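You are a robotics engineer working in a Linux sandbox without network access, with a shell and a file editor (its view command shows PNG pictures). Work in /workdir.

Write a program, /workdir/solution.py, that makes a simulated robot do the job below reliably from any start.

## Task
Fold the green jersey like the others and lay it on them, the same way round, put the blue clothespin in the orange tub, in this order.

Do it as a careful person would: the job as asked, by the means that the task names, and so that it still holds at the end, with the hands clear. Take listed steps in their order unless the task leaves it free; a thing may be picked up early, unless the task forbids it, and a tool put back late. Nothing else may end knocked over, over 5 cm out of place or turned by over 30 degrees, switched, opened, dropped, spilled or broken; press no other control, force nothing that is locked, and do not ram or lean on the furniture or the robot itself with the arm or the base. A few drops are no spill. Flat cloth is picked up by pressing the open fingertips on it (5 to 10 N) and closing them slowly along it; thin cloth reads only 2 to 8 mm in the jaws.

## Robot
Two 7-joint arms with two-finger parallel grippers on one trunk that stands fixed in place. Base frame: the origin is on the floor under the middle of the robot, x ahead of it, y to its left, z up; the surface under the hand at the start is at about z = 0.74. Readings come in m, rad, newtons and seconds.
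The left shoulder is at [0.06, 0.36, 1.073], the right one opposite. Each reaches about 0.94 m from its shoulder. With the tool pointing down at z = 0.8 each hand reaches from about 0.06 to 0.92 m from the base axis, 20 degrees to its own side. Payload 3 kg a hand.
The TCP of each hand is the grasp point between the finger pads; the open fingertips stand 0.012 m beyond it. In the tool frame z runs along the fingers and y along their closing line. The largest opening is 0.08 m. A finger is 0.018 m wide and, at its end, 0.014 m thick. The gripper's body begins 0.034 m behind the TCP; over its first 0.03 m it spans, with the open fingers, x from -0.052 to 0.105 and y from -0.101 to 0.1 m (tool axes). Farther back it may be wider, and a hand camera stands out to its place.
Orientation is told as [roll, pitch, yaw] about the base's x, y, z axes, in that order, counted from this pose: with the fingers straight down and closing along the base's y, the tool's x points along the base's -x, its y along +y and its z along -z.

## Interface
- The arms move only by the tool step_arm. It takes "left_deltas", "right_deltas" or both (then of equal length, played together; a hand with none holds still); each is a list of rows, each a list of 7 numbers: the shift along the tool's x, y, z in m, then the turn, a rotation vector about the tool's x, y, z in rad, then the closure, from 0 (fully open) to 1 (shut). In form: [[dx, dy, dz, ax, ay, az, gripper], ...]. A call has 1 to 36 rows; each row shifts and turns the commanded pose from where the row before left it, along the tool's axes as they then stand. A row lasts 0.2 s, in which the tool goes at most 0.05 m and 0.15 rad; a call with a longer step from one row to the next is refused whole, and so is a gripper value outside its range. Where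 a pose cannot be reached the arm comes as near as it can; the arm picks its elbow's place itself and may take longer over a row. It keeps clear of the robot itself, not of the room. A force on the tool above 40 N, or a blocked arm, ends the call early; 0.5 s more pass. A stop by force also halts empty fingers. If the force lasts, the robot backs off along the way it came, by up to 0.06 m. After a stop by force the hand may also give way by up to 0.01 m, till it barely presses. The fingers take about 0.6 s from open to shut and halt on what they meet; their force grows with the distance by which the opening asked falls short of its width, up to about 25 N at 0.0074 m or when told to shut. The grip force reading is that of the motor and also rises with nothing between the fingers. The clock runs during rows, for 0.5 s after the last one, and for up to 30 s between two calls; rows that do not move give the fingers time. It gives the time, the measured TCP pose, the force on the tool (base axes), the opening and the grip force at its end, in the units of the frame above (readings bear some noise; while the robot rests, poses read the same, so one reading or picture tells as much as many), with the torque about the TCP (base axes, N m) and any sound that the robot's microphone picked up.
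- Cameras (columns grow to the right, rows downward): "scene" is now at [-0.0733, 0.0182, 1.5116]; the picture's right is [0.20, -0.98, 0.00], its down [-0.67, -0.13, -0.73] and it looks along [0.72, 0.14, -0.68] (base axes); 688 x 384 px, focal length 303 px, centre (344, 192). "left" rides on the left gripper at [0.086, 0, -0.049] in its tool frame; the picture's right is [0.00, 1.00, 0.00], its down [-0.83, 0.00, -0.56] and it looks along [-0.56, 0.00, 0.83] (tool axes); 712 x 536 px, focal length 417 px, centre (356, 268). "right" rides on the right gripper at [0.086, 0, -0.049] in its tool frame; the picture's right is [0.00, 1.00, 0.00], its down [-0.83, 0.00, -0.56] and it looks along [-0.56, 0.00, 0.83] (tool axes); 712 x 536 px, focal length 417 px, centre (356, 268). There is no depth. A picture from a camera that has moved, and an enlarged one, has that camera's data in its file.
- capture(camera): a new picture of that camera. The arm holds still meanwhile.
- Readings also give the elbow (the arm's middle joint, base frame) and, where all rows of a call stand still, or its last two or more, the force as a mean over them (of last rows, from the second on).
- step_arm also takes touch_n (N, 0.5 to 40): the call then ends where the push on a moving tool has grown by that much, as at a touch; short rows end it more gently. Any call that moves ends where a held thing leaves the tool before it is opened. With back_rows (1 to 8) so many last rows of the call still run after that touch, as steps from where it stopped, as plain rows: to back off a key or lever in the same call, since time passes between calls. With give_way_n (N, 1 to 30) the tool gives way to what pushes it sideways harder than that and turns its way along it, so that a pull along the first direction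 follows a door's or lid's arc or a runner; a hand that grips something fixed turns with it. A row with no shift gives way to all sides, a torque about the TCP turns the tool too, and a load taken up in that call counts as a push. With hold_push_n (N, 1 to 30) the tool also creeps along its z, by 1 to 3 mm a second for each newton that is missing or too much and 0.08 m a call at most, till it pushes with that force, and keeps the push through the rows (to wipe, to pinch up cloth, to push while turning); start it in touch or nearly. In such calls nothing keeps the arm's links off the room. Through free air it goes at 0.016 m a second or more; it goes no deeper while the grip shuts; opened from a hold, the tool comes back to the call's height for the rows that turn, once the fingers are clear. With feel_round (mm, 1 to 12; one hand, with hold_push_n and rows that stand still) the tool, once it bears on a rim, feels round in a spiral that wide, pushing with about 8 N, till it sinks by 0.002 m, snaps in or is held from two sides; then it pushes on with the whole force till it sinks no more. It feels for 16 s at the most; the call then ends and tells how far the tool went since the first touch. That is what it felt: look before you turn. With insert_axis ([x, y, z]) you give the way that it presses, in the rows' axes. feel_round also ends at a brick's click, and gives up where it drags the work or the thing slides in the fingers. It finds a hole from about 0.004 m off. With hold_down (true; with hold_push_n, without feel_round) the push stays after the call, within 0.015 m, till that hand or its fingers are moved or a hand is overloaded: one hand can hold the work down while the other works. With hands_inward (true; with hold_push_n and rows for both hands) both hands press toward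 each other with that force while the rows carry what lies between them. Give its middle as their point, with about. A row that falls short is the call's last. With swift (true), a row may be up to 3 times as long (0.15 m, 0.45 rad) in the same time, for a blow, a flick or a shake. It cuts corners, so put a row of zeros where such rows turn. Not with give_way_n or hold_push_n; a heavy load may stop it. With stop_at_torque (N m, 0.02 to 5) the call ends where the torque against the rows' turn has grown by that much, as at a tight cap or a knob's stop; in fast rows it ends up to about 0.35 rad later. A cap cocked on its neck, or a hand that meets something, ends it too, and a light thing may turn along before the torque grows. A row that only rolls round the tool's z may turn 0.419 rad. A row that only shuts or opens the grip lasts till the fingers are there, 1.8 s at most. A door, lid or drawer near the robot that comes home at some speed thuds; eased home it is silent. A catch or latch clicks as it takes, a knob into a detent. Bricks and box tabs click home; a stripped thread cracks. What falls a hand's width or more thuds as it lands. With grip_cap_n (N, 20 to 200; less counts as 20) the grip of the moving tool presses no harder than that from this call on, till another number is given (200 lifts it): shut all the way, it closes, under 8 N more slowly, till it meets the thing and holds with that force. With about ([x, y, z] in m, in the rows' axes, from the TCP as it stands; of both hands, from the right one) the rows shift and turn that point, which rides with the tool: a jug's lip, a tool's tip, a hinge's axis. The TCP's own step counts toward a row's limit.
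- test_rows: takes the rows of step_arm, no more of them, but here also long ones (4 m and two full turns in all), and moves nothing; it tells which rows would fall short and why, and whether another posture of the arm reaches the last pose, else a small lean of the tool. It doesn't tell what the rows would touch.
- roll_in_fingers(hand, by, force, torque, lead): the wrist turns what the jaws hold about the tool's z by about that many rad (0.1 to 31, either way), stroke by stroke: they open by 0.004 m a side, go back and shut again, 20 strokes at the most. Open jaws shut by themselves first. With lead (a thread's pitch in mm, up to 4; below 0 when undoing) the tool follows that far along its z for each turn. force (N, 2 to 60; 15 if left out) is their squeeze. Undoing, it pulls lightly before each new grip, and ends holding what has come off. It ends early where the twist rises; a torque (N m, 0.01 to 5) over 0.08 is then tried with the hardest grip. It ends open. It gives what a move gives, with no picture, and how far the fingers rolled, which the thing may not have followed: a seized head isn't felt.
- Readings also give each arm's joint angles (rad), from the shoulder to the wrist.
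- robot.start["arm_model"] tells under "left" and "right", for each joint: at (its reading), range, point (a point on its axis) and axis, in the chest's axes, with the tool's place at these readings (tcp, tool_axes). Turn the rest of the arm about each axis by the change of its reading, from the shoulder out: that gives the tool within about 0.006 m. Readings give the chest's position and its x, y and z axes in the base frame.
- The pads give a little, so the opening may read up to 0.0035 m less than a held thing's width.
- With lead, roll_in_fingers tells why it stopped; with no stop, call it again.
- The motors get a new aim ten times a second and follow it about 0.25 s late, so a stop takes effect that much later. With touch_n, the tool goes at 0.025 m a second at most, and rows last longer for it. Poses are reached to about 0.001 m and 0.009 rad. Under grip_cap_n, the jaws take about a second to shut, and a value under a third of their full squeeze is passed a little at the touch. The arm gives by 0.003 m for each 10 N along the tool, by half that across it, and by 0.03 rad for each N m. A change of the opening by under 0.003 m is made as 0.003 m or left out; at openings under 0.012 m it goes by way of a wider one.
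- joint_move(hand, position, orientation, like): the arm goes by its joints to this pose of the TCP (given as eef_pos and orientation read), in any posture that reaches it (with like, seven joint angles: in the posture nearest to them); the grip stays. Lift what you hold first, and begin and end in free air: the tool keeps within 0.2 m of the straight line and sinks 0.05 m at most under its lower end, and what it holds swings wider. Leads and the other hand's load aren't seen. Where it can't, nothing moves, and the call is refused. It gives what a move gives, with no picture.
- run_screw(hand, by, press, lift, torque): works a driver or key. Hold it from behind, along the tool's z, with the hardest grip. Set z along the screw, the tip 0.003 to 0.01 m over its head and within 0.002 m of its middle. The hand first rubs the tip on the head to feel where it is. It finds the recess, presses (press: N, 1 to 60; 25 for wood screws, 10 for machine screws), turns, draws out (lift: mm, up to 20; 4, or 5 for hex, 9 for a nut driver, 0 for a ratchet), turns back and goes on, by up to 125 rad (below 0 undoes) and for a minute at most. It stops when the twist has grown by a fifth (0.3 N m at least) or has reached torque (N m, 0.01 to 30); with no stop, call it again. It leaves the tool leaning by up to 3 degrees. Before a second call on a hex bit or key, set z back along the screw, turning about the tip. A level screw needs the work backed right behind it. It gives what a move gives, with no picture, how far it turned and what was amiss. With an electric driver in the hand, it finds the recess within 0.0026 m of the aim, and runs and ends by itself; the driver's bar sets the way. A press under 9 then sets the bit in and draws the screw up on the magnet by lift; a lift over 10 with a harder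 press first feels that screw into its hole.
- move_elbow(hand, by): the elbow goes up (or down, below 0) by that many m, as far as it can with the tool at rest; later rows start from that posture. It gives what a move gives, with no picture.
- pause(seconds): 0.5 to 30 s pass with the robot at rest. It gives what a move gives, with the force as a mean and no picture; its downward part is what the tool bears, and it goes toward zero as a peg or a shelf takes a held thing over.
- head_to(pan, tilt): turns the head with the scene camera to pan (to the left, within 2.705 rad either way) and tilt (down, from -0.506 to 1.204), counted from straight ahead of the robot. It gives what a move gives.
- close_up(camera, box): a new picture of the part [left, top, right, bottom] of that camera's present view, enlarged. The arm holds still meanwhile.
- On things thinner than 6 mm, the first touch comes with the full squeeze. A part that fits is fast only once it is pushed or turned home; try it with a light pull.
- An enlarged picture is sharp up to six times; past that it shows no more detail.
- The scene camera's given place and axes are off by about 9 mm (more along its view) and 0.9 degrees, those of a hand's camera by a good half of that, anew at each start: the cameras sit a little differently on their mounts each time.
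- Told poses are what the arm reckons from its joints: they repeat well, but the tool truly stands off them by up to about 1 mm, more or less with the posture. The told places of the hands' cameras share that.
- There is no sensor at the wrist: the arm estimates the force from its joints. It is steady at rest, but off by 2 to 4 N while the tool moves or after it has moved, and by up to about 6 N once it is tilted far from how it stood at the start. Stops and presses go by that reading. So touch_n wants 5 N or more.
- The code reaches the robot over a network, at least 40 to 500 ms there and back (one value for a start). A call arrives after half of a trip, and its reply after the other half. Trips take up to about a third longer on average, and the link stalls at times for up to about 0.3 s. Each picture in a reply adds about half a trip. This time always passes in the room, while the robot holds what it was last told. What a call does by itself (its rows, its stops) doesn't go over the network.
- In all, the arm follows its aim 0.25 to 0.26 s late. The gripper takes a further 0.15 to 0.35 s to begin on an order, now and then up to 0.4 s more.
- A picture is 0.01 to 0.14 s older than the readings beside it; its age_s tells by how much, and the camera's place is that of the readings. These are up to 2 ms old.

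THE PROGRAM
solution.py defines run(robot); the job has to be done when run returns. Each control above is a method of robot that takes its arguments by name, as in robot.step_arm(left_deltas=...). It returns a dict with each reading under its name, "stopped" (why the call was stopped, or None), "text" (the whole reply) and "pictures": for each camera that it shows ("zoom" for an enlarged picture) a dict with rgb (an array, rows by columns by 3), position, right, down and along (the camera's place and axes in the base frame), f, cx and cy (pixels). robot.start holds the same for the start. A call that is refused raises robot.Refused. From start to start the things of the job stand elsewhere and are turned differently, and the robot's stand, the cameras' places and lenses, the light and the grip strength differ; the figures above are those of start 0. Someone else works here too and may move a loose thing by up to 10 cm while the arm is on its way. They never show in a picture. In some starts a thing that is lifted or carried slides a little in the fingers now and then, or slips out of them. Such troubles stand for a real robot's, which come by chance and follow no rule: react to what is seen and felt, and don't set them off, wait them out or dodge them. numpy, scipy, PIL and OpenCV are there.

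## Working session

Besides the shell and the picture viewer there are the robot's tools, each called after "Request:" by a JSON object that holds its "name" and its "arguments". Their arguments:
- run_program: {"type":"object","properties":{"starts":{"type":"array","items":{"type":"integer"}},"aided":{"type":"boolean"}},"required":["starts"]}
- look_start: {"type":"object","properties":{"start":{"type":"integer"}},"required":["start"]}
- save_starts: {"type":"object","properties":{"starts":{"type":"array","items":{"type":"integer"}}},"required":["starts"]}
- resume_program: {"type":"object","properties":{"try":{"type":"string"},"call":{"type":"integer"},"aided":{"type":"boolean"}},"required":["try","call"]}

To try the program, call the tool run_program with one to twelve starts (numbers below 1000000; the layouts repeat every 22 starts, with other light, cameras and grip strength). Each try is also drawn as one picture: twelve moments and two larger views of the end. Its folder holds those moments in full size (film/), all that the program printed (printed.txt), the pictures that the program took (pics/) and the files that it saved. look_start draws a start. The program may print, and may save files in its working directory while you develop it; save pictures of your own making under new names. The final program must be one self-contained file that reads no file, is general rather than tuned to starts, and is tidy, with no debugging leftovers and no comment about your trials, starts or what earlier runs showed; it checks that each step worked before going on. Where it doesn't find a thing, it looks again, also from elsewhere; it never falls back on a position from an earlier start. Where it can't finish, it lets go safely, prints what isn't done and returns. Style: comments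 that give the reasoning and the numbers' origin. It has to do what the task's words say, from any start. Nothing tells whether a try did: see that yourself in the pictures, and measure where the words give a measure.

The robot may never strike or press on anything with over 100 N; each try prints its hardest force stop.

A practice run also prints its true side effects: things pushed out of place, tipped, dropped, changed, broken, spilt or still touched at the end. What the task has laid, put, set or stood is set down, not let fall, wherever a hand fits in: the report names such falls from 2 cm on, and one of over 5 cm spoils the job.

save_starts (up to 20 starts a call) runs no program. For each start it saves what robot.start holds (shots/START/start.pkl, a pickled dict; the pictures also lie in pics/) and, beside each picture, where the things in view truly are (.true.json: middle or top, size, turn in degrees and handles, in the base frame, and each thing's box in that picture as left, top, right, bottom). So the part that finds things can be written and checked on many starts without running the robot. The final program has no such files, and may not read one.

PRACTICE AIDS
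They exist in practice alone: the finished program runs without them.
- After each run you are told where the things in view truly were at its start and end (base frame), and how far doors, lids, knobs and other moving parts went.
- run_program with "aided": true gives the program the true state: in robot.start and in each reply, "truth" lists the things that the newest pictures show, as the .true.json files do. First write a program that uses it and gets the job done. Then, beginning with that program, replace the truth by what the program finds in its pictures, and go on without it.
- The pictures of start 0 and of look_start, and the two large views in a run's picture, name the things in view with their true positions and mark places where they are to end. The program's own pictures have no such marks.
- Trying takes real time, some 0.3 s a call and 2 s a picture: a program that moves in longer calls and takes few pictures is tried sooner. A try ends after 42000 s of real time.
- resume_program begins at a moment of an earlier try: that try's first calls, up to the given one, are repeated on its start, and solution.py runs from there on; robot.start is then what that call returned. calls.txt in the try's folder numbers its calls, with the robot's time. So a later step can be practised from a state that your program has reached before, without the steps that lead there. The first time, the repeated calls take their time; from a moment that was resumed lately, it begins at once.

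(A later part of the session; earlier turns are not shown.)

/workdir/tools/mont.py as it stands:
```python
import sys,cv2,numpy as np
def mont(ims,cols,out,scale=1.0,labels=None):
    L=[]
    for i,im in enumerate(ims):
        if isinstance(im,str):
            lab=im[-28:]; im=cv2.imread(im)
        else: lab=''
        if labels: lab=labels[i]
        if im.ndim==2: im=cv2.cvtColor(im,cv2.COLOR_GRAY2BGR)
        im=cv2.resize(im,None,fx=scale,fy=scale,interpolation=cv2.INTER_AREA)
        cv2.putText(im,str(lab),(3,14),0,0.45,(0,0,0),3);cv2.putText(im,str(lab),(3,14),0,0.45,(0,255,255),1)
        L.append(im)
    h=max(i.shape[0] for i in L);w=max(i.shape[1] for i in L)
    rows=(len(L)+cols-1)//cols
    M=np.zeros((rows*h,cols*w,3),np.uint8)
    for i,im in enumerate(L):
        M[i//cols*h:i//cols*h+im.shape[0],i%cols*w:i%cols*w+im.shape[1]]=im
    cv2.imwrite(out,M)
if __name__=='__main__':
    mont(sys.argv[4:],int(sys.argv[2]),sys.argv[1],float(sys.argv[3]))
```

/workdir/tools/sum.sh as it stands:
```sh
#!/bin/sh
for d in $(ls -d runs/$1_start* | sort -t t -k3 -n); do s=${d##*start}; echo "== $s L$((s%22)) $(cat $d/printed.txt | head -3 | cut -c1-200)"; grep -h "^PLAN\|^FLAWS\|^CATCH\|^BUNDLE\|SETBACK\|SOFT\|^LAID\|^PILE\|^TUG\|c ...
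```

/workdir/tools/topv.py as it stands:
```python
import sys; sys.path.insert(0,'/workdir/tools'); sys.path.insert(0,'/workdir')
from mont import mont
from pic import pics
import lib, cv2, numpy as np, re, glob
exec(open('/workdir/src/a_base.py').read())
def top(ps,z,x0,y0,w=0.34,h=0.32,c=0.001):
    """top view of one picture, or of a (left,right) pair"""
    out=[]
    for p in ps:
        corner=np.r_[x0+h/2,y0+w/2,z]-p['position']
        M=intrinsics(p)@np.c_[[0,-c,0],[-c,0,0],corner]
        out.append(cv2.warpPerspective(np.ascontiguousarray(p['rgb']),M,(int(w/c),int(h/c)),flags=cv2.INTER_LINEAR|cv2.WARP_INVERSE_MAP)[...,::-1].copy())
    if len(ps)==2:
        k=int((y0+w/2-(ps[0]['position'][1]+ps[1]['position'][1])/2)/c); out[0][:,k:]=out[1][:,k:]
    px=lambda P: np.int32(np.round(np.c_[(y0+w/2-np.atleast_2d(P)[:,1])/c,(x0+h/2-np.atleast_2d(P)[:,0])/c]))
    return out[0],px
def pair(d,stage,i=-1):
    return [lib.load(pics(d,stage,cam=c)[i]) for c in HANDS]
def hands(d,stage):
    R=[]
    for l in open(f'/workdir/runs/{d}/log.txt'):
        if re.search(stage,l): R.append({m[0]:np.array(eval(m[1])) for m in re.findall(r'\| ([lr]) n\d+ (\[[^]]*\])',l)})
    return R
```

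Request:
{"name": "run_program", "arguments": {"starts": [374,376,378,380,381,383,385,387,388,389,394,395], "aided": true}}

```text
start 374: the program ran to its end; ended at 328 s after 171 calls; force stops 0; side effects: none; picture: runs/026_start374/film.png
truly, at the start (base frame, m): green soccer jersey middle [0.737, 0.064, 0.766], its own corners (two of the hem, then the upper outer ends) [[0.693, 0.024, 0.746], [0.702, 0.076, 0.742], [0.757, 0.036, 0.741], [0.686, 0.201, 0.747]], the middle of its top edge [0.761, 0.114, 0.742], 20% lying open; blue clothespin middle [0.827, 0.355, 0.748], turned -49.0 degrees; pin tub top [0.6, 0.336, 0.744], turned -81.0 degrees; orange tub middle [0.6, 0.336, 0.76], turned -81.0 degrees; yellow clothespin middle [0.623, 0.339, 0.752], turned -85.0 degrees; folded red soccer jersey middle [0.786, -0.261, 0.771], turned -69.0 degrees; folded blue soccer jersey middle [0.799, -0.26, 0.75], turned -72.0 degrees
truly, at the end (base frame, m): green soccer jersey middle [0.792, -0.258, 0.793], its own corners (two of the hem, then the upper outer ends) [[0.885, -0.174, 0.791], [0.922, -0.253, 0.789], [0.817, -0.305, 0.79], [0.828, -0.289, 0.801]], the middle of its top edge [0.894, -0.216, 0.788], 27% lying open; blue clothespin middle [0.589, 0.331, 0.752], turned -79.0 degrees; pin tub top [0.599, 0.333, 0.744], turned -80.0 degrees; orange tub middle [0.599, 0.333, 0.76], turned -80.0 degrees; yellow clothespin middle [0.628, 0.329, 0.752], turned -89.0 degrees

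start 376: the program ran to its end; ended at 416 s after 169 calls; force stops 0; side effects: none; picture: runs/026_start376/film.png
truly, at the start (base frame, m): green soccer jersey middle [0.737, -0.136, 0.766], its own corners (two of the hem, then the upper outer ends) [[0.693, -0.176, 0.746], [0.702, -0.124, 0.742], [0.757, -0.164, 0.741], [0.686, 0.001, 0.747]], the middle of its top edge [0.761, -0.086, 0.742], 20% lying open; blue clothespin middle [0.818, 0.231, 0.748], turned -79.0 degrees; pin tub top [0.678, 0.254, 0.744], turned -80.0 degrees; orange tub middle [0.678, 0.254, 0.76], turned -80.0 degrees; folded red soccer jersey middle [0.774, -0.419, 0.771], turned -111.0 degrees; yellow clothespin middle [0.7, 0.258, 0.752], turned -84.0 degrees; folded blue soccer jersey middle [0.781, -0.427, 0.75], turned -114.0 degrees
truly, at the end (base frame, m): green soccer jersey middle [0.787, -0.433, 0.794], its own corners (two of the hem, then the upper outer ends) [[0.911, -0.412, 0.791], [0.881, -0.494, 0.783], [0.737, -0.521, 0.792], [0.808, -0.483, 0.8]], the middle of its top edge [0.892, -0.461, 0.781], 26% lying open; blue clothespin middle [0.673, 0.248, 0.752], turned -80.0 degrees; pin tub top [0.68, 0.252, 0.744], turned -79.0 degrees

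start 378: the program ran to its end; ended at 341 s after 176 calls; force stops 0; side effects: none; picture: runs/026_start378/film.png
truly, at the start (base frame, m): green soccer jersey middle [0.737, -0.036, 0.766], its own corners (two of the hem, then the upper outer ends) [[0.693, -0.076, 0.746], [0.702, -0.024, 0.742], [0.757, -0.064, 0.741], [0.686, 0.101, 0.747]], the middle of its top edge [0.761, 0.014, 0.742], 20% lying open; blue clothespin middle [0.843, 0.287, 0.748], turned -110.0 degrees; pin tub top [0.668, 0.29, 0.744], turned -75.0 degrees; orange tub middle [0.668, 0.29, 0.76], turned -75.0 degrees; yellow clothespin middle [0.69, 0.296, 0.752], turned -79.0 degrees
truly, at the end (base frame, m): green soccer jersey middle [0.764, -0.363, 0.794], its own corners (two of the hem, then the upper outer ends) [[0.871, -0.31, 0.79], [0.883, -0.385, 0.789], [0.767, -0.4, 0.791], [0.765, -0.369, 0.787]], the middle of its top edge [0.876, -0.353, 0.784], 27% lying open; blue clothespin middle [0.665, 0.283, 0.752], turned 108.0 degrees; pin tub top [0.671, 0.289, 0.744], turned -73.0 degrees; orange tub middle [0.671, 0.289, 0.76], turned -73.0 degrees

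start 380: the program ran to its end; ended at 425 s after 171 calls; force stops 0; side effects: none; picture: runs/026_start380/film.png
truly, at the start (base frame, m): green soccer jersey middle [0.737, -0.236, 0.766], its own corners (two of the hem, then the upper outer ends) [[0.693, -0.276, 0.746], [0.702, -0.224, 0.742], [0.757, -0.264, 0.741], [0.686, -0.099, 0.747]], the middle of its top edge [0.761, -0.186, 0.742], 20% lying open; blue clothespin middle [0.803, 0.177, 0.748], turned -107.0 degrees; pin tub top [0.603, 0.146, 0.744], turned -65.0 degrees; yellow clothespin middle [0.624, 0.155, 0.752], turned -69.0 degrees; orange tub middle [0.603, 0.146, 0.76], turned -65.0 degrees; folded red soccer jersey middle [0.726, -0.519, 0.771], turned -100.0 degrees; folded blue soccer jersey middle [0.734, -0.535, 0.75], turned -103.0 degrees
truly, at the end (base frame, m): green soccer jersey middle [0.734, -0.512, 0.793], its own corners (two of the hem, then the upper outer ends) [[0.855, -0.484, 0.785], [0.849, -0.581, 0.784], [0.73, -0.543, 0.787], [0.741, -0.429, 0.79]], the middle of its top edge [0.841, -0.531, 0.787], 27% lying open; blue clothespin middle [0.596, 0.143, 0.752], turned 114.0 degrees; pin tub top [0.604, 0.149, 0.744], turned -65.0 degrees

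start 381: the program ran to its end; ended at 397 s after 190 calls; force stops 0; side effects: none; picture: runs/026_start381/film.png
truly, at the start (base frame, m): green soccer jersey middle [0.737, -0.136, 0.766], its own corners (two of the hem, then the upper outer ends) [[0.693, -0.176, 0.746], [0.702, -0.124, 0.742], [0.757, -0.164, 0.741], [0.686, 0.001, 0.747]], the middle of its top edge [0.761, -0.086, 0.742], 20% lying open; blue clothespin middle [0.747, 0.258, 0.748], turned -59.0 degrees; pin tub top [0.608, 0.244, 0.744], turned -117.0 degrees; orange tub middle [0.608, 0.244, 0.76], turned -117.0 degrees; yellow clothespin middle [0.629, 0.233, 0.752], turned -121.0 degrees; folded red soccer jersey middle [0.692, -0.508, 0.771], turned -77.0 degrees
truly, at the end (base frame, m): green soccer jersey middle [0.69, -0.499, 0.793], its own corners (two of the hem, then the upper outer ends) [[0.79, -0.42, 0.784], [0.81, -0.526, 0.788], [0.705, -0.538, 0.79], [0.663, -0.4, 0.795]], the middle of its top edge [0.801, -0.473, 0.783], 28% lying open; blue clothespin middle [0.596, 0.25, 0.752], turned 62.0 degrees; pin tub top [0.606, 0.243, 0.744], turned -118.0 degrees; folded red soccer jersey middle [0.689, -0.495, 0.771], turned -75.0 degrees

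start 383: the program ran to its end; ended at 365 s after 169 calls; force stops 0; side effects: none; picture: runs/026_start383/film.png
truly, at the start (base frame, m): green soccer jersey middle [0.737, -0.136, 0.766], its own corners (two of the hem, then the upper outer ends) [[0.693, -0.176, 0.746], [0.702, -0.124, 0.742], [0.757, -0.164, 0.741], [0.686, 0.001, 0.747]], the middle of its top edge [0.761, -0.086, 0.742], 20% lying open; blue clothespin middle [0.777, 0.197, 0.748], turned -75.0 degrees; pin tub top [0.647, 0.216, 0.744], turned -106.0 degrees; orange tub middle [0.647, 0.216, 0.76], turned -106.0 degrees; yellow clothespin middle [0.669, 0.21, 0.752], turned -110.0 degrees; folded red soccer jersey middle [0.766, -0.417, 0.771], turned -74.0 degrees; folded blue soccer jersey middle [0.78, -0.415, 0.75], turned -76.0 degrees
truly, at the end (base frame, m): green soccer jersey middle [0.77, -0.411, 0.793], its own corners (two of the hem, then the upper outer ends) [[0.865, -0.332, 0.792], [0.896, -0.434, 0.788], [0.756, -0.39, 0.786], [0.769, -0.329, 0.791]], the middle of its top edge [0.87, -0.372, 0.786], 28% lying open; blue clothespin middle [0.641, 0.218, 0.752], turned 76.0 degrees; pin tub top [0.65, 0.212, 0.744], turned -105.0 degrees

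start 385: the program ran to its end; ended at 352 s after 174 calls; force stops 0; side effects: none; picture: runs/026_start385/film.png
truly, at the start (base frame, m): green soccer jersey middle [0.737, -0.036, 0.766], its own corners (two of the hem, then the upper outer ends) [[0.693, -0.076, 0.746], [0.702, -0.024, 0.742], [0.757, -0.064, 0.741], [0.686, 0.101, 0.747]], the middle of its top edge [0.761, 0.014, 0.742], 20% lying open; blue clothespin middle [0.819, 0.251, 0.748], turned -72.0 degrees; pin tub top [0.677, 0.35, 0.744], turned -62.0 degrees; orange tub middle [0.677, 0.35, 0.76], turned -62.0 degrees; yellow clothespin middle [0.697, 0.361, 0.752], turned -66.0 degrees
truly, at the end (base frame, m): green soccer jersey middle [0.839, -0.359, 0.794], its own corners (two of the hem, then the upper outer ends) [[0.98, -0.341, 0.79], [0.946, -0.417, 0.795], [0.821, -0.428, 0.79], [0.835, -0.397, 0.803]], the middle of its top edge [0.945, -0.387, 0.79], 26% lying open; blue clothespin middle [0.668, 0.346, 0.752], turned -65.0 degrees; pin tub top [0.676, 0.351, 0.744], turned -62.0 degrees; orange tub middle [0.676, 0.351, 0.76], turned -62.0 degrees; yellow clothespin middle [0.698, 0.363, 0.752], turned -65.0 degrees

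start 387: the program ran to its end; ended at 446 s after 225 calls; force stops 1, the hardest at 40 N; side effects: none; picture: runs/026_start387/film.png
truly, at the start (base frame, m): green soccer jersey middle [0.737, -0.436, 0.766], its own corners (two of the hem, then the upper outer ends) [[0.693, -0.476, 0.746], [0.702, -0.424, 0.742], [0.757, -0.464, 0.741], [0.686, -0.299, 0.747]], the middle of its top edge [0.761, -0.386, 0.742], 20% lying open; blue clothespin middle [0.722, -0.023, 0.748], turned -95.0 degrees; pin tub top [0.66, -0.169, 0.744], turned -82.0 degrees; orange tub middle [0.66, -0.169, 0.76], turned -82.0 degrees; yellow clothespin middle [0.683, -0.165, 0.752], turned -86.0 degrees
truly, at the end (base frame, m): green soccer jersey middle [0.841, -0.733, 0.794], its own corners (two of the hem, then the upper outer ends) [[0.957, -0.727, 0.793], [0.929, -0.803, 0.787], [0.848, -0.762, 0.789], [0.844, -0.778, 0.795]], the middle of its top edge [0.939, -0.777, 0.784], 28% lying open; blue clothespin middle [0.647, -0.161, 0.752], turned 103.0 degrees; pin tub top [0.658, -0.162, 0.744], turned -78.0 degrees

start 388: the program ran to its end; ended at 547 s after 270 calls; force stops 0; side effects: none; picture: runs/026_start388/film.png
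truly, at the start (base frame, m): green soccer jersey middle [0.787, -0.186, 0.766], its own corners (two of the hem, then the upper outer ends) [[0.743, -0.226, 0.746], [0.752, -0.174, 0.742], [0.807, -0.214, 0.741], [0.736, -0.049, 0.747]], the middle of its top edge [0.811, -0.136, 0.742], 20% lying open; blue clothespin middle [0.828, 0.182, 0.748], turned -117.0 degrees; pin tub top [0.688, 0.09, 0.744], turned -125.0 degrees; orange tub middle [0.688, 0.09, 0.76], turned -125.0 degrees; yellow clothespin middle [0.706, 0.077, 0.752], turned -129.0 degrees; folded red soccer jersey middle [0.786, -0.6, 0.771], turned -98.0 degrees
truly, at the end (base frame, m): green soccer jersey middle [0.785, -0.606, 0.794], its own corners (two of the hem, then the upper outer ends) [[0.918, -0.568, 0.787], [0.896, -0.659, 0.792], [0.771, -0.625, 0.786], [0.767, -0.511, 0.79]], the middle of its top edge [0.899, -0.608, 0.789], 25% lying open; blue clothespin middle [0.672, 0.1, 0.752], turned -123.0 degrees; pin tub top [0.68, 0.09, 0.744], turned -124.0 degrees
Attempt 1 at the fold: the shoulder was not found.
Attempt 2 at the fold: the shoulder was not found.

start 389: the program ran to its end; ended at 370 s after 172 calls; force stops 0; side effects: none; picture: runs/026_start389/film.png
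truly, at the start (base frame, m): green soccer jersey middle [0.737, -0.236, 0.766], its own corners (two of the hem, then the upper outer ends) [[0.693, -0.276, 0.746], [0.702, -0.224, 0.742], [0.757, -0.264, 0.741], [0.686, -0.099, 0.747]], the middle of its top edge [0.761, -0.186, 0.742], 20% lying open; blue clothespin middle [0.772, 0.109, 0.748], turned -61.0 degrees; pin tub top [0.66, 0.076, 0.744], turned -85.0 degrees; orange tub middle [0.66, 0.076, 0.76], turned -85.0 degrees; yellow clothespin middle [0.682, 0.078, 0.752], turned -89.0 degrees; folded red soccer jersey middle [0.722, -0.593, 0.771], turned -67.0 degrees
truly, at the end (base frame, m): green soccer jersey middle [0.734, -0.603, 0.794], its own corners (two of the hem, then the upper outer ends) [[0.812, -0.525, 0.783], [0.846, -0.595, 0.786], [0.738, -0.611, 0.786], [0.793, -0.633, 0.796]], the middle of its top edge [0.844, -0.565, 0.777], 26% lying open; blue clothespin middle [0.655, 0.076, 0.752], turned -84.0 degrees; pin tub top [0.663, 0.077, 0.744], turned -83.0 degrees

start 394: the program ran to its end; ended at 360 s after 177 calls; force stops 0; side effects: none; picture: runs/026_start394/film.png
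truly, at the start (base frame, m): green soccer jersey middle [0.787, -0.286, 0.766], its own corners (two of the hem, then the upper outer ends) [[0.743, -0.326, 0.746], [0.752, -0.274, 0.742], [0.807, -0.314, 0.741], [0.736, -0.149, 0.747]], the middle of its top edge [0.811, -0.236, 0.742], 20% lying open; blue clothespin middle [0.799, 0.132, 0.748], turned -46.0 degrees; pin tub top [0.674, 0.028, 0.744], turned -70.0 degrees; orange tub middle [0.674, 0.028, 0.76], turned -70.0 degrees; yellow clothespin middle [0.696, 0.035, 0.752], turned -74.0 degrees
truly, at the end (base frame, m): green soccer jersey middle [0.808, -0.7, 0.793], its own corners (two of the hem, then the upper outer ends) [[0.931, -0.702, 0.793], [0.903, -0.786, 0.791], [0.8, -0.675, 0.786], [0.83, -0.757, 0.794]], the middle of its top edge [0.92, -0.728, 0.795], 27% lying open; blue clothespin middle [0.666, 0.024, 0.752], turned -70.0 degrees; pin tub top [0.673, 0.027, 0.744], turned -70.0 degrees

start 395: the program ran to its end; ended at 461 s after 208 calls; force stops 0; side effects: pin tub was pushed out of place; picture: runs/026_start395/film.png
truly, at the start (base frame, m): green soccer jersey middle [0.737, -0.136, 0.766], its own corners (two of the hem, then the upper outer ends) [[0.693, -0.176, 0.746], [0.702, -0.124, 0.742], [0.757, -0.164, 0.741], [0.686, 0.001, 0.747]], the middle of its top edge [0.761, -0.086, 0.742], 20% lying open; blue clothespin middle [0.696, 0.268, 0.748], turned -74.0 degrees; pin tub top [0.598, 0.12, 0.744], turned -97.0 degrees; orange tub middle [0.598, 0.12, 0.76], turned -97.0 degrees; yellow clothespin middle [0.621, 0.117, 0.752], turned -101.0 degrees; folded red soccer jersey middle [0.766, -0.489, 0.771], turned -87.0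 degrees; folded blue soccer jersey middle [0.776, -0.494, 0.75], turned -90.0 degrees
truly, at the end (base frame, m): green soccer jersey middle [0.758, -0.042, 0.757], its own corners (two of the hem, then the upper outer ends) [[0.839, 0.167, 0.749], [0.828, 0.152, 0.745], [0.622, -0.152, 0.747], [0.792, -0.06, 0.741]], the middle of its top edge [0.854, -0.23, 0.755], 31% lying open; blue clothespin middle [0.738, 0.373, 0.748], turned -73.0 degrees; pin tub top [0.596, 0.405, 0.744], turned -98.0 degrees; orange tub middle [0.596, 0.405, 0.76], turned -98.0 degrees; yellow clothespin middle [0.622, 0.402, 0.752], turned -103.0 degrees
Attempt 1 at the fold: the second side fold is crooked.
Attempt 2 at the fold: the shoulder was not found.
Attempt 3 at the fold: the jersey did not come to lie flat.
Not done: fold the jersey and lay it on the pile (the jersey did not come out neat).
Not done: put the tub back (the jersey lies there).
Not done: the jersey, and the clothespin, which comes after it.
```

```bash
cd /workdir; tools/sum.sh 026 190
```

```text
== 374 L0 
CATCH right 0.531 gap 2.2 hem corners from lower/upper [np.float64(0.02), np.float64(0.02)]
FLAWS the first side fold is crooked [0.004, 0.012, 0.005]
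FLAWS the second side fold is crooked [0.006, 0.0, 0.002, -0.004, 0.012]
BUNDLE F(0.626,0.082 -92.0 0.209x0.237) [0.201, 0.226] out 0.004 corner 0.01
LAID [-0.005, 0.01] -1.192 [0.211, 0.232] [0.202, 0.228] out 0.011 corner 0.013
PILE laid F(0.609,-0.251 24.7 0.202x0.228) [('red ', [0.606, -0.25, 0.771], 25.0), ('blue', [0.618, -0.252, 0.75], 23.0)] green [0.61, -0.246, 0.794] None 0.815
LAID [-0.008, 0.006] 0.665 [0.212, 0.229] [0.202, 0.228] out 0.01 corner 0.012
PILE laid F(0.796,-0.264 19.9 0.202x0.228) [('red ', [0.787, -0.262, 0.771], 23.0), ('blue', [0.799, -0.263, 0.75], 20.0)] green [0.792, -0.258, 0.793] None 0.815
== 376 L2 
CATCH right 0.505 gap 2.4 hem corners from lower/upper [np.float64(0.03), np.float64(0.02)]
FLAWS the first side fold is crooked [0.01, 0.011, -0.004]
FLAWS the second side fold is crooked [0.004, -0.006, -0.006, -0.004, 0.011]
BUNDLE F(0.647,0.038 -92.0 0.198x0.236) [0.197, 0.223] out 0.009 corner 0.01
LAID [0.008, 0.023] 6.333 [0.203, 0.244] [0.204, 0.23] out 0.006 corner 0.016
PILE laid F(0.618,-0.274 24.7 0.204x0.230) [('red ', [0.616, -0.274, 0.771], 25.0), ('blue', [0.629, -0.276, 0.75], 22.0)] green [0.635, -0.279, 0.794] None 0.822
LAID [-0.003, 0.015] 12.885 [0.207, 0.242] [0.204, 0.23] out 0.006 corner 0.015
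PILE laid F(0.782,-0.426 -27.3 0.204x0.230) [('red ', [0.777, -0.413, 0.771], -21.0), ('blue', [0.783, -0.421, 0.75], -24.0)] green [0.787, -0.433, 0.794] None 0.82
== 378 L4 
CATCH right 0.538 gap 2.5 hem corners from lower/upper [np.float64(0.03), np.float64(0.01)]
FLAWS the first side fold is crooked [0.0, 0.015, -0.007]
FLAWS the second side fold is crooked [0.004, -0.002, -0.004, -0.002, 0.015]
BUNDLE F(0.630,0.033 -88.0 0.204x0.235) [0.202, 0.229] out 0.008 corner 0.006
LAID [-0.002, 0.006] -0.772 [0.209, 0.236] [0.205, 0.231] out 0.008 corner 0.012
PILE laid F(0.614,-0.278 25.2 0.205x0.231) [('red ', [0.612, -0.278, 0.771], 26.0), ('blue', [0.625, -0.28, 0.75], 23.0)] green [0.613, -0.277, 0.794] None 0.816
LAID [-0.009, 0.003] 2.214 [0.208, 0.234] [0.205, 0.231] out 0.009 corner 0.01
PILE laid F(0.769,-0.371 3.2 0.205x0.231) [('red ', [0.76, -0.361, 0.771], 6.0), ('blue', [0.774, -0.364, 0.75], 3.0)] green [0.764, -0.363, 0.794] None 0.813
== 380 L6 
CATCH right 0.509 gap 2.3 hem corners from lower/upper [np.float64(0.04), np.float64(0.01)]
FLAWS the first side fold is crooked [0.008, 0.013, 0.009]
FLAWS the second side fold is crooked [0.002, 0.002, 0.004, -0.002, 0.014]
BUNDLE F(0.636,0.031 -94.0 0.214x0.243) [0.203, 0.227] out 0.007 corner 0.022
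LAID [-0.002, 0.009] 0.773 [0.216, 0.233] [0.205, 0.232] out 0.005 corner 0.017
PILE laid F(0.619,-0.292 24.9 0.205x0.232) [('red ', [0.615, -0.29, 0.771], 24.0), ('blue', [0.628, -0.292, 0.75], 21.0)] green [0.617, -0.288, 0.794] None 0.815
LAID [-0.017, 0.006] 4.039 [0.216, 0.231] [0.205, 0.232] out 0.013 corner 0.017
PILE laid F(0.733,-0.531 -13.5 0.205x0.232) [('red ', [0.731, -0.509, 0.771], -11.0), ('blue', [0.739, -0.524, 0.75], -13.0)] green [0.734, -0.512, 0.793] None 0.817
== 381 L7 
CATCH right 0.543 gap 2.6 hem corners from lower/upper [np.float64(0.02), np.float64(0.01)]
FLAWS the first side fold is crooked [0.002, 0.006, 0.005]
FLAWS the second side fold is crooked [0.01, 0.0, 0.002, 0.0, 0.008]
BUNDLE F(0.625,0.037 -89.3 0.216x0.235) [0.2, 0.226] out 0.011 corner 0.01
#140 take_bundle/pinch   real 165 t 290.4 | l n3 [0.712, -0.0457, 0.7619]  gap 0.0195  | r n3 [0.5432, -0.0531, 0.7627]  gap 0.0211  !! stopped in row 2 (left hand): the held thing left the 
LAID [-0.003, 0.006] 0.313 [0.22, 0.235] [0.203, 0.229] out 0.004 corner 0.016
PILE laid F(0.618,-0.280 25.3 0.203x0.229) [('red ', [0.616, -0.28, 0.771], 25.0), ('blue', [0.629, -0.282, 0.75], 23.0)] green [0.615, -0.278, 0.794] None 0.819
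LAID [-0.019, 0.005] 4.353 [0.215, 0.234] [0.203, 0.229] out 0.013 corner 0.014
PILE laid F(0.697,-0.517 11.3 0.203x0.229) [('red ', [0.689, -0.495, 0.771], 15.0), ('blue', [0.703, -0.493, 0.75], 12.0)] green [0.69, -0.499, 0.793] None 0.819
== 383 L9 
CATCH right 0.507 gap 2.2 hem corners from lower/upper [np.float64(0.03), np.float64(0.02)]
FLAWS the first side fold is crooked [-0.002, 0.014, -0.003]
FLAWS the second side fold is crooked [0.006, 0.0, 0.0, 0.0, 0.011]
BUNDLE F(0.631,0.037 -90.7 0.217x0.235) [0.201, 0.226] out 0.008 corner 0.007
#120 take_bundle/pinch   real 147 t 260.8 | l n3 [0.7156, -0.0524, 0.7615]  gap 0.0199  | r n3 [0.5458, -0.052, 0.7625]  gap 0.0202  !! stopped in row 2 (left hand): the held thing left the 
LAID [-0.002, 0.009] 0.807 [0.222, 0.231] [0.203, 0.228] out 0.008 corner 0.015
PILE laid F(0.617,-0.273 25.2 0.203x0.228) [('red ', [0.616, -0.273, 0.771], 25.0), ('blue', [0.628, -0.275, 0.75], 22.0)] green [0.619, -0.269, 0.794] None 0.813
LAID [-0.012, 0.006] 3.832 [0.224, 0.229] [0.203, 0.228] out 0.011 corner 0.017
PILE laid F(0.774,-0.424 15.2 0.203x0.228) [('red ', [0.762, -0.41, 0.771], 16.0), ('blue', [0.775, -0.408, 0.75], 13.0)] green [0.77, -0.411, 0.793] None 0.813
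== 385 L11 
CATCH right 0.504 gap 2.7 hem corners from lower/upper [np.float64(0.03), np.float64(0.01)]
FLAWS the first side fold is crooked [0.006, 0.015, -0.008]
FLAWS the second side fold is crooked [0.005, 0.003, -0.003, -0.002, 0.016]
BUNDLE F(0.650,0.031 -99.7 0.206x0.240) [0.196, 0.222] out 0.007 corner 0.008
LAID [-0.005, 0.001] 0.101 [0.208, 0.238] [0.201, 0.228] out 0.007 corner 0.019
PILE laid F(0.616,-0.297 23.7 0.201x0.228) [('red ', [0.612, -0.295, 0.771], 24.0), ('blue', [0.625, -0.296, 0.75], 21.0)] green [0.607, -0.299, 0.795] None 0.82
LAID [-0.01, -0.005] 6.925 [0.211, 0.238] [0.201, 0.228] out 0.006 corner 0.018
PILE laid F(0.851,-0.368 -21.4 0.201x0.228) [('red ', [0.844, -0.357, 0.771], -15.0), ('blue', [0.851, -0.37, 0.75], -18.0)] green [0.839, -0.359, 0.794] None 0.817
== 387 L13 
#41 clear_table/carry   real 30 t 69.9 | r n31 [0.541, -0.712, 0.7556]  gap 0.0163  !! stopped in row 31 (right hand): the force on the tool passed its limit at 40 N (the readings are from a
SETBACK a move was stopped: stopped in row 31 (right hand): the force on the tool passed its limit at 40 N (the readings are from after the stop); the commanded pose is now the measured one
CATCH right 0.518 gap 2.3 hem corners from lower/upper [np.float64(0.05), np.float64(0.02)]
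FLAWS the first side fold is crooked [0.002, 0.014, -0.003]
FLAWS the second side fold is crooked [0.01, 0.0, 0.004, -0.006, 0.014]
BUNDLE F(0.614,0.022 -93.3 0.212x0.238) [0.202, 0.225] out 0.007 corner 0.013
LAID [-0.005, 0.007] -6.418 [0.217, 0.244] [0.205, 0.231] out 0.008 corner 0.02
PILE laid F(0.609,-0.290 24.3 0.205x0.231) [('red ', [0.607, -0.29, 0.771], 24.0), ('blue', [0.62, -0.292, 0.75], 21.0)] green [0.604, -0.288, 0.794] None 0.814
LAID [-0.026, -0.017] 14.577 [0.22, 0.239] [0.205, 0.231] out 0.006 corner 0.018
PILE laid F(0.846,-0.767 -35.4 0.205x0.231) [('red ', [0.839, -0.731, 0.771], -18.0), ('blue', [0.846, -0.741, 0.75], -21.0)] green [0.841, -0.733, 0.794] None 0.821
#198 return_tub/carry   real 22 t 396.0 | r n30 [0.6086, -0.1934, 0.81]  gap 0.0027  !! None ['right hand out of reach, approached as far as the arm can: row 27 (row 27: joint 1, 7 at its en
SETBACK the right hand fell short of its aim
#200 carry/let_go   real 4 t 398.3 | r n2 [0.6087, -0.1951, 0.7994]  gap 0.0027  !! None ['right hand out of reach, approached as far as the arm can: row 1 (row 1: joint 1, 7 at its end (1 i
SETBACK the right hand fell short of its aim
== 388 L14 Attempt 1 at the fold: the shoulder was not found.
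Attempt 2 at the fold: the shoulder was not found.
CATCH right 0.545 gap 2.7 hem corners from lower/upper [np.float64(0.02), np.float64(0.01)]
SETBACK the shoulder was not found
CATCH right 0.507 gap 3.7 hem corners from lower/upper [np.float64(0.02), np.float64(0.02)]
CATCH left 0.484 gap 2.7 hem corners from lower/upper [np.float64(0.02), np.float64(0.02)]
SETBACK the shoulder was not found
#127 take_tip/pinch   real 114 t 220.3 | l n3 [0.7089, 0.211, 0.7602]  gap 0.0138  !! stopped in row 2 (left hand): the held thing left the tool; the commanded pose is now the measured one [
CATCH right 0.493 gap 2.5 hem corners from lower/upper [np.float64(0.02), np.float64(0.02)]
CATCH left 0.522 gap 4.4 hem corners from lower/upper [np.float64(0.02), np.float64(0.02)]
FLAWS the first side fold is crooked [0.012, 0.01, -0.002]
FLAWS the second side fold is crooked [0.0, -0.002, 0.0, 0.004, 0.01]
BUNDLE F(0.677,0.077 -93.4 0.215x0.238) [0.204, 0.23] out 0.005 corner 0.01
LAID [-0.001, 0.002] 1.568 [0.216, 0.238] [0.206, 0.231] out 0.007 corner 0.022
PILE laid F(0.665,-0.252 25.0 0.206x0.231) [('red ', [0.664, -0.251, 0.771], 25.0), ('blue', [0.677, -0.253, 0.75], 22.0)] green [0.657, -0.255, 0.795] None 0.82
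LAID [-0.007, 0.002] 3.291 [0.206, 0.236] [0.206, 0.231] out 0.013 corner 0.016
PILE laid F(0.791,-0.615 -11.4 0.206x0.231) [('red ', [0.794, -0.599, 0.771], -9.0), ('blue', [0.802, -0.615, 0.75], -12.0)] green [0.785, -0.606, 0.794] None 0.819
== 389 L15 
CATCH right 0.513 gap 2.4 hem corners from lower/upper [np.float64(0.04), np.float64(0.02)]
FLAWS the first side fold is crooked [0.002, 0.013, 0.001]
FLAWS the second side fold is crooked [0.004, -0.006, -0.02, -0.016, 0.016]
BUNDLE F(0.599,0.038 -88.7 0.201x0.230) [0.199, 0.224] out 0.006 corner 0.015
LAID [0.002, 0.012] -0.825 [0.205, 0.234] [0.203, 0.229] out 0.014 corner 0.017
PILE laid F(0.614,-0.270 25.9 0.203x0.229) [('red ', [0.613, -0.269, 0.771], 26.0), ('blue', [0.626, -0.271, 0.75], 23.0)] green [0.622, -0.271, 0.795] None 0.815
LAID [-0.004, 0.012] 1.229 [0.207, 0.231] [0.203, 0.229] out 0.013 corner 0.015
PILE laid F(0.728,-0.609 22.6 0.203x0.229) [('red ', [0.724, -0.597, 0.771], 23.0), ('blue', [0.737, -0.598, 0.75], 21.0)] green [0.734, -0.603, 0.794] None 0.817
== 394 L20 
CATCH right 0.498 gap 2.2 hem corners from lower/upper [np.float64(0.03), np.float64(0.03)]
FLAWS the first side fold is crooked [0.002, 0.013, 0.008]
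FLAWS the second side fold is crooked [0.012, 0.002, 0.0, -0.006, 0.015]
BUNDLE F(0.662,0.066 -90.0 0.212x0.241) [0.203, 0.225] out 0.006 corner 0.013
LAID [-0.004, 0.011] -6.057 [0.22, 0.236] [0.206, 0.232] out 0.01 corner 0.02
PILE laid F(0.661,-0.254 23.6 0.206x0.232) [('red ', [0.665, -0.25, 0.771], 21.0), ('blue', [0.678, -0.25, 0.75], 19.0)] green [0.664, -0.249, 0.794] None 0.817
LAID [-0.017, 0.016] 1.792 [0.218, 0.242] [0.206, 0.232] out 0.009 corner 0.017
PILE laid F(0.798,-0.714 -18.1 0.206x0.232) [('red ', [0.809, -0.7, 0.771], -16.0), ('blue', [0.816, -0.711, 0.75], -19.0)] green [0.808, -0.7, 0.793] None 0.816
== 395 L21 Attempt 1 at the fold: the second side fold is crooked.
Attempt 2 at the fold: the shoulder was not found.
Attempt 3 at the fold: the jersey did not come to lie flat.
#18 clear_table/carry   real 7 t 31.4 | l n16 [0.5474, 0.161, 0.8095]  gap 0.0  !! stopped in row 4 (left hand): the held thing left the tool; the commanded pose is now the measured one ['st
SETBACK a move was stopped: stopped in row 4 (left hand): the held thing left the tool; the commanded pose is now the measured one
CATCH right 0.518 gap 2.5 hem corners from lower/upper [np.float64(0.03), np.float64(0.02)]
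FLAWS the first side fold is crooked [0.002, 0.012, 0.003]
FLAWS the second side fold is crooked [-0.016, -0.056, -0.034, -0.024, -0.005]
SETBACK the second side fold is crooked
CATCH right 0.534 gap 2.2 hem corners from lower/upper [np.float64(0.05), np.float64(0.2)]
CATCH left 0.514 gap 3.9 hem corners from lower/upper [np.float64(0.07), np.float64(0.13)]
SETBACK the shoulder was not found
CATCH right 0.487 gap 2.8 hem corners from lower/upper [np.float64(0.09), np.float64(0.09)]
CATCH left 0.519 gap 3.1 hem corners from lower/upper [np.float64(0.02), np.float64(0.25)]
SETBACK the jersey did not come to lie flat
SETBACK the jersey did not come out neat
SETBACK the jersey lies there
```

```bash
cd /workdir; cat tools/ends.py; python3 tools/ends.py 026; ls runs/026_start395 runs/026_start388
```

```text
import sys; exec(open('/workdir/tools/topv.py').read())
R=sys.argv[1]
ims=[];labs=[]
for d in sorted(glob.glob(f'runs/{R}_*')):
    r=d[5:]
    P=pics(r,'side_view/look'); L=[l for l in open(d+'/log.txt')]
    k=-1; todo=[]
    for l in L:
        if 'side_view/look' in l and 'capture' in l: k+=1
        if l.startswith(('BUNDLE','LAID')): todo.append((k,l[0]))
    if len(todo)>2: todo=[todo[0],todo[-2],todo[-1]]
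    for k,t in todo:
        p=lib.load(P[k]); z={'B':TABLE+0.010,'L':PILE_TOP+0.012}[t]
        m=footprint(p,'green',z); o=outlines(m)[0]; b=rectangle(o)
        im,px=top([p],z,*b.origin,0.32,0.31); ims.append(im); labs.append(f'{r[-3:]} {t}')
mont(ims,6,'view/a.png',0.85,labs)
runs/026_start388:
calls.txt
film
film.png
log.txt
pics
printed.txt
solution.py
top01_take_tip.png
top02_take_tip.png
top03_spread.png
top04_take_tip.png
top05_spread.png
top06_take_tip.png
top07_take_tip.png
top08_spread.png
top09_flat_jersey.png
top10_flat_jersey.png
top11_fold_near_side.png
top12_strip.png
top13_folded.png
top14_folded.png
top15_folded.png

runs/026_start395:
calls.txt
film
film.png
log.txt
pics
printed.txt
solution.py
top01_take_tip.png
top02_take_tip.png
top03_spread.png
top04_flat_jersey.png
top05_flat_jersey.png
top06_fold_near_side.png
top07_strip.png
top08_take_tip.png
top09_spread.png
top10_take_tip.png
top11_spread.png
top12_flat_jersey.png
```

View /workdir/view/a.png

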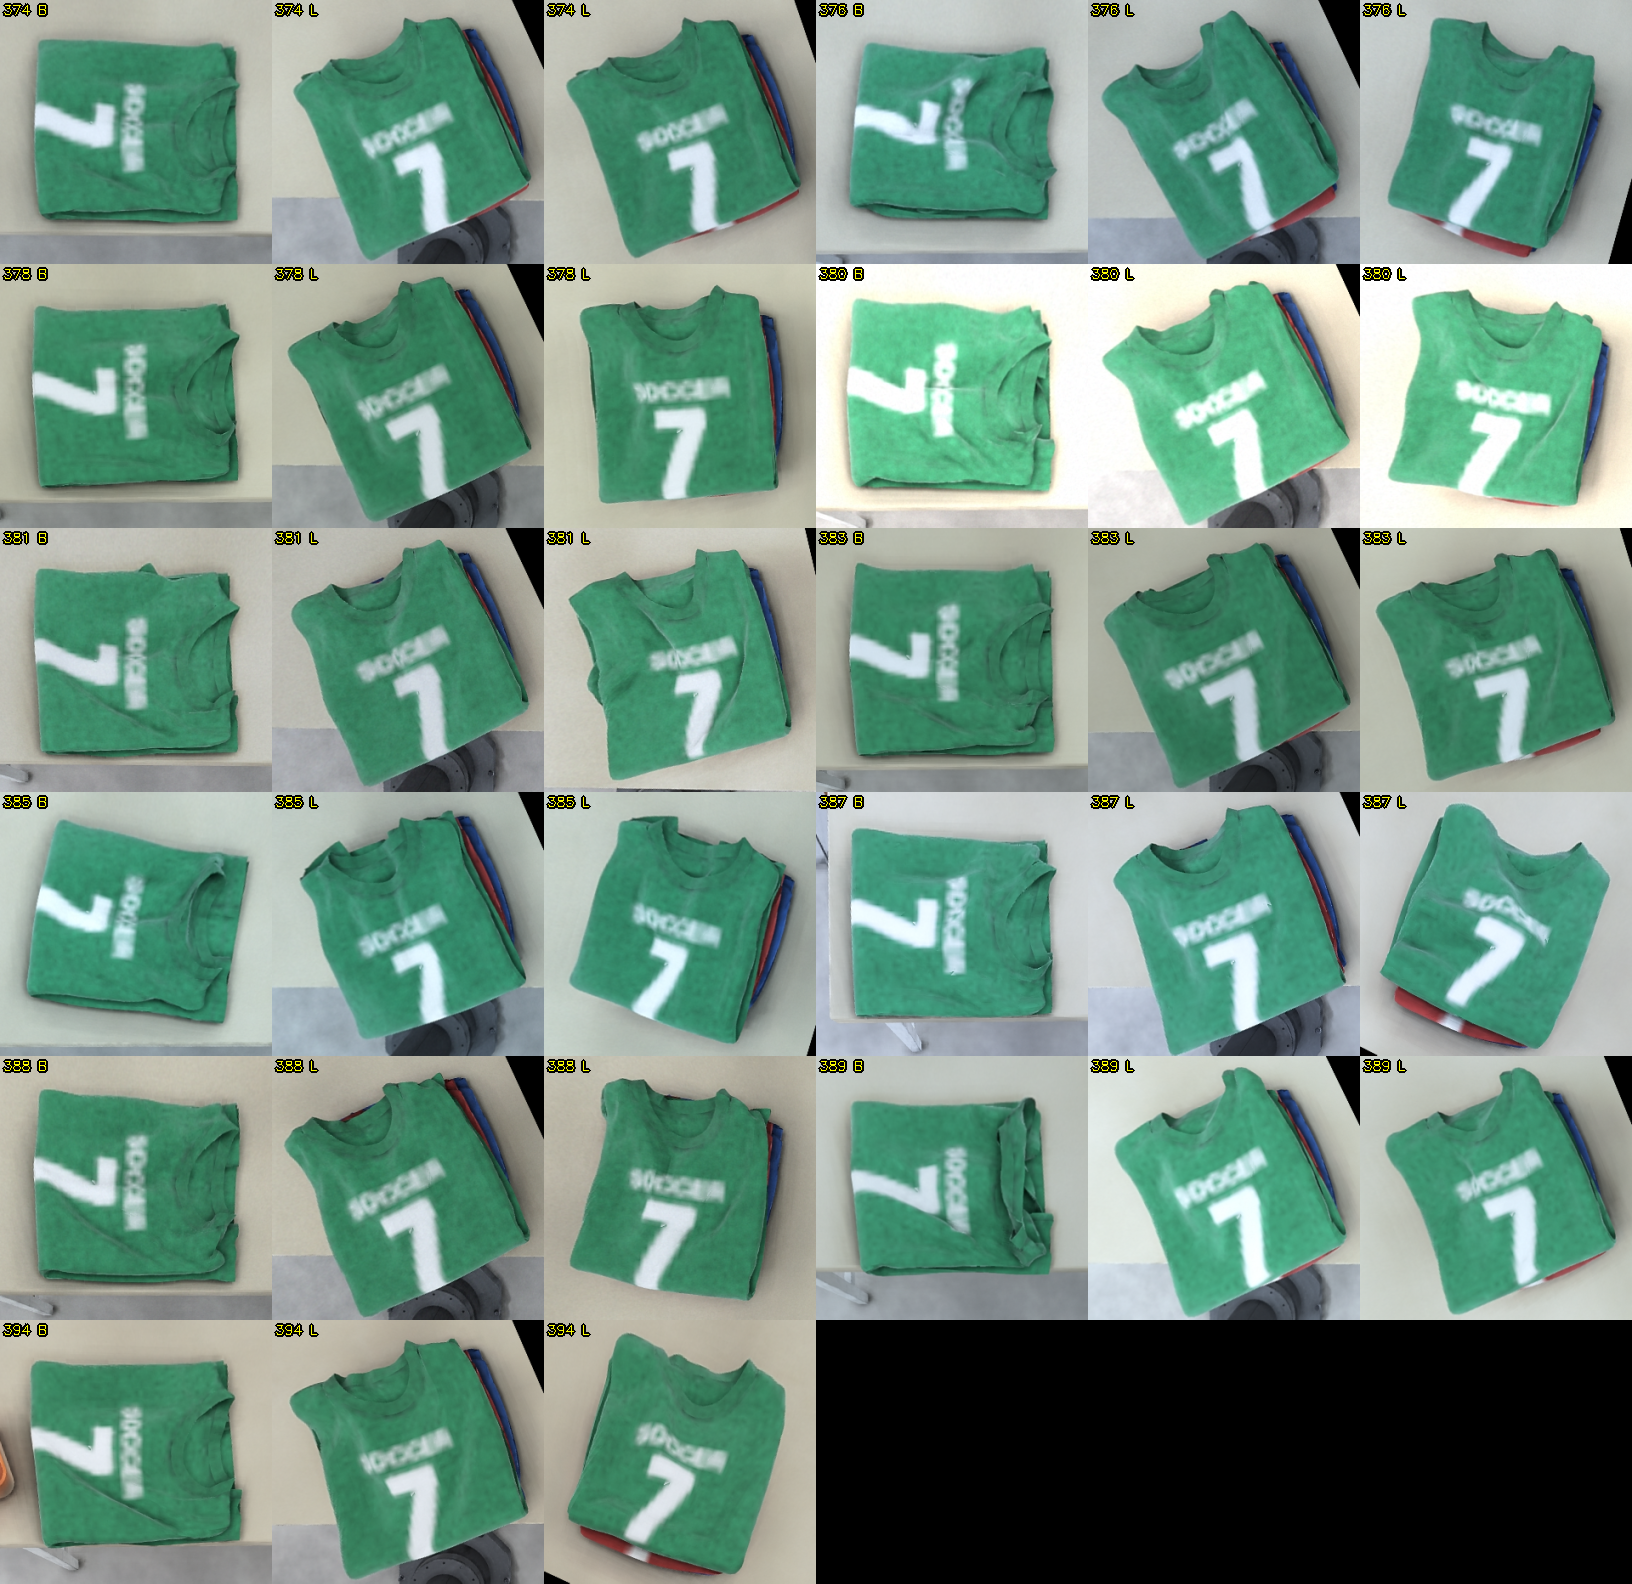

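```bash
cd /workdir; python3 tools/mont.py view/b.png 6 0.9 runs/026_start388/top0[1-9]*.png runs/026_start395/top*.png; grep -h "match" runs/026_start388/log.txt runs/026_start395/log.txt; for d in runs/026_*; do echo $d $(grep -h "^   match" $d/log.txt | head -3 | sed 's/np.float64//' | cut -c10-60); done
```

```text
   match (F(0.069,-0.239 20.0), np.float64(0.0))
   match (F(0.348,0.030 7.4), np.float64(0.6062992125984252))
   match (F(0.402,-0.196 50.3), np.float64(0.8976377952755905))
   match (F(0.732,-0.254 93.7), np.float64(0.8312236286919831))
   match (F(0.730,-0.253 93.4), np.float64(0.8206429780033841))
   match (F(0.334,-0.170 41.8), np.float64(1.0))
   match (F(0.690,-0.251 90.4), np.float64(0.8795180722891566))
   match (F(0.701,-0.250 90.4), np.float64(0.904320987654321))
   match (F(0.313,-0.165 76.8), np.float64(0.5949367088607594))
   match (F(0.431,-0.219 87.7), np.float64(0.7640449438202247))
   match (F(0.043,-0.056 -30.1), np.float64(0.0))
runs/026_start374 (F(0.339,-0.049 43.5), (1.0)) (F(0.692,-0.119 92.0), (0.9772727272727273)) (F(0.694,-0.118 91.5), (0.9821428571428571))
runs/026_start376 (F(0.337,-0.183 43.0), (0.984251968503937)) (F(0.706,-0.250 93.1), (0.7992831541218638)) (F(0.699,-0.254 90.7), (0.9850187265917603))
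runs/026_start378 (F(0.328,-0.168 42.2), (1.0)) (F(0.699,-0.248 91.4), (1.0)) (F(0.699,-0.245 91.3), (1.0))
runs/026_start380 (F(0.333,-0.207 41.9), (0.9763779527559056)) (F(0.692,-0.265 91.1), (0.6244897959183674)) (F(0.696,-0.279 90.7), (0.9558232931726908))
runs/026_start381 (F(0.343,-0.176 43.7), (1.0)) (F(0.700,-0.255 91.6), (0.8168498168498168)) (F(0.696,-0.252 91.1), (0.8514056224899599))
runs/026_start383 (F(0.346,-0.187 43.5), (1.0)) (F(0.708,-0.256 93.2), (0.9522184300341296)) (F(0.706,-0.261 93.1), (0.9513888888888888))
runs/026_start385 (F(0.327,-0.142 40.7), (1.0)) (F(0.704,-0.211 90.8), (0.9259259259259259)) (F(0.705,-0.218 91.1), (0.9690402476780186))
runs/026_start387 (F(0.302,-0.254 43.2), (0.9606299212598425)) (F(0.679,-0.347 89.6), (0.944)) (F(0.688,-0.354 89.0), (0.9661538461538461))
runs/026_start388 (F(0.069,-0.239 20.0), (0.0)) (F(0.348,0.030 7.4), (0.6062992125984252)) (F(0.402,-0.196 50.3), (0.8976377952755905))
runs/026_start389 (F(0.338,-0.211 42.8), (0.984251968503937)) (F(0.681,-0.289 88.6), (0.6895161290322581)) (F(0.683,-0.286 89.1), (0.7459677419354839))
runs/026_start394 (F(0.388,-0.254 47.3), (1.0)) (F(0.705,-0.347 90.2), (0.7868020304568528)) (F(0.710,-0.344 89.2), (0.8823529411764706))
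runs/026_start395 (F(0.334,-0.170 41.8), (1.0)) (F(0.690,-0.251 90.4), (0.8795180722891566)) (F(0.701,-0.250 90.4), (0.904320987654321))
```

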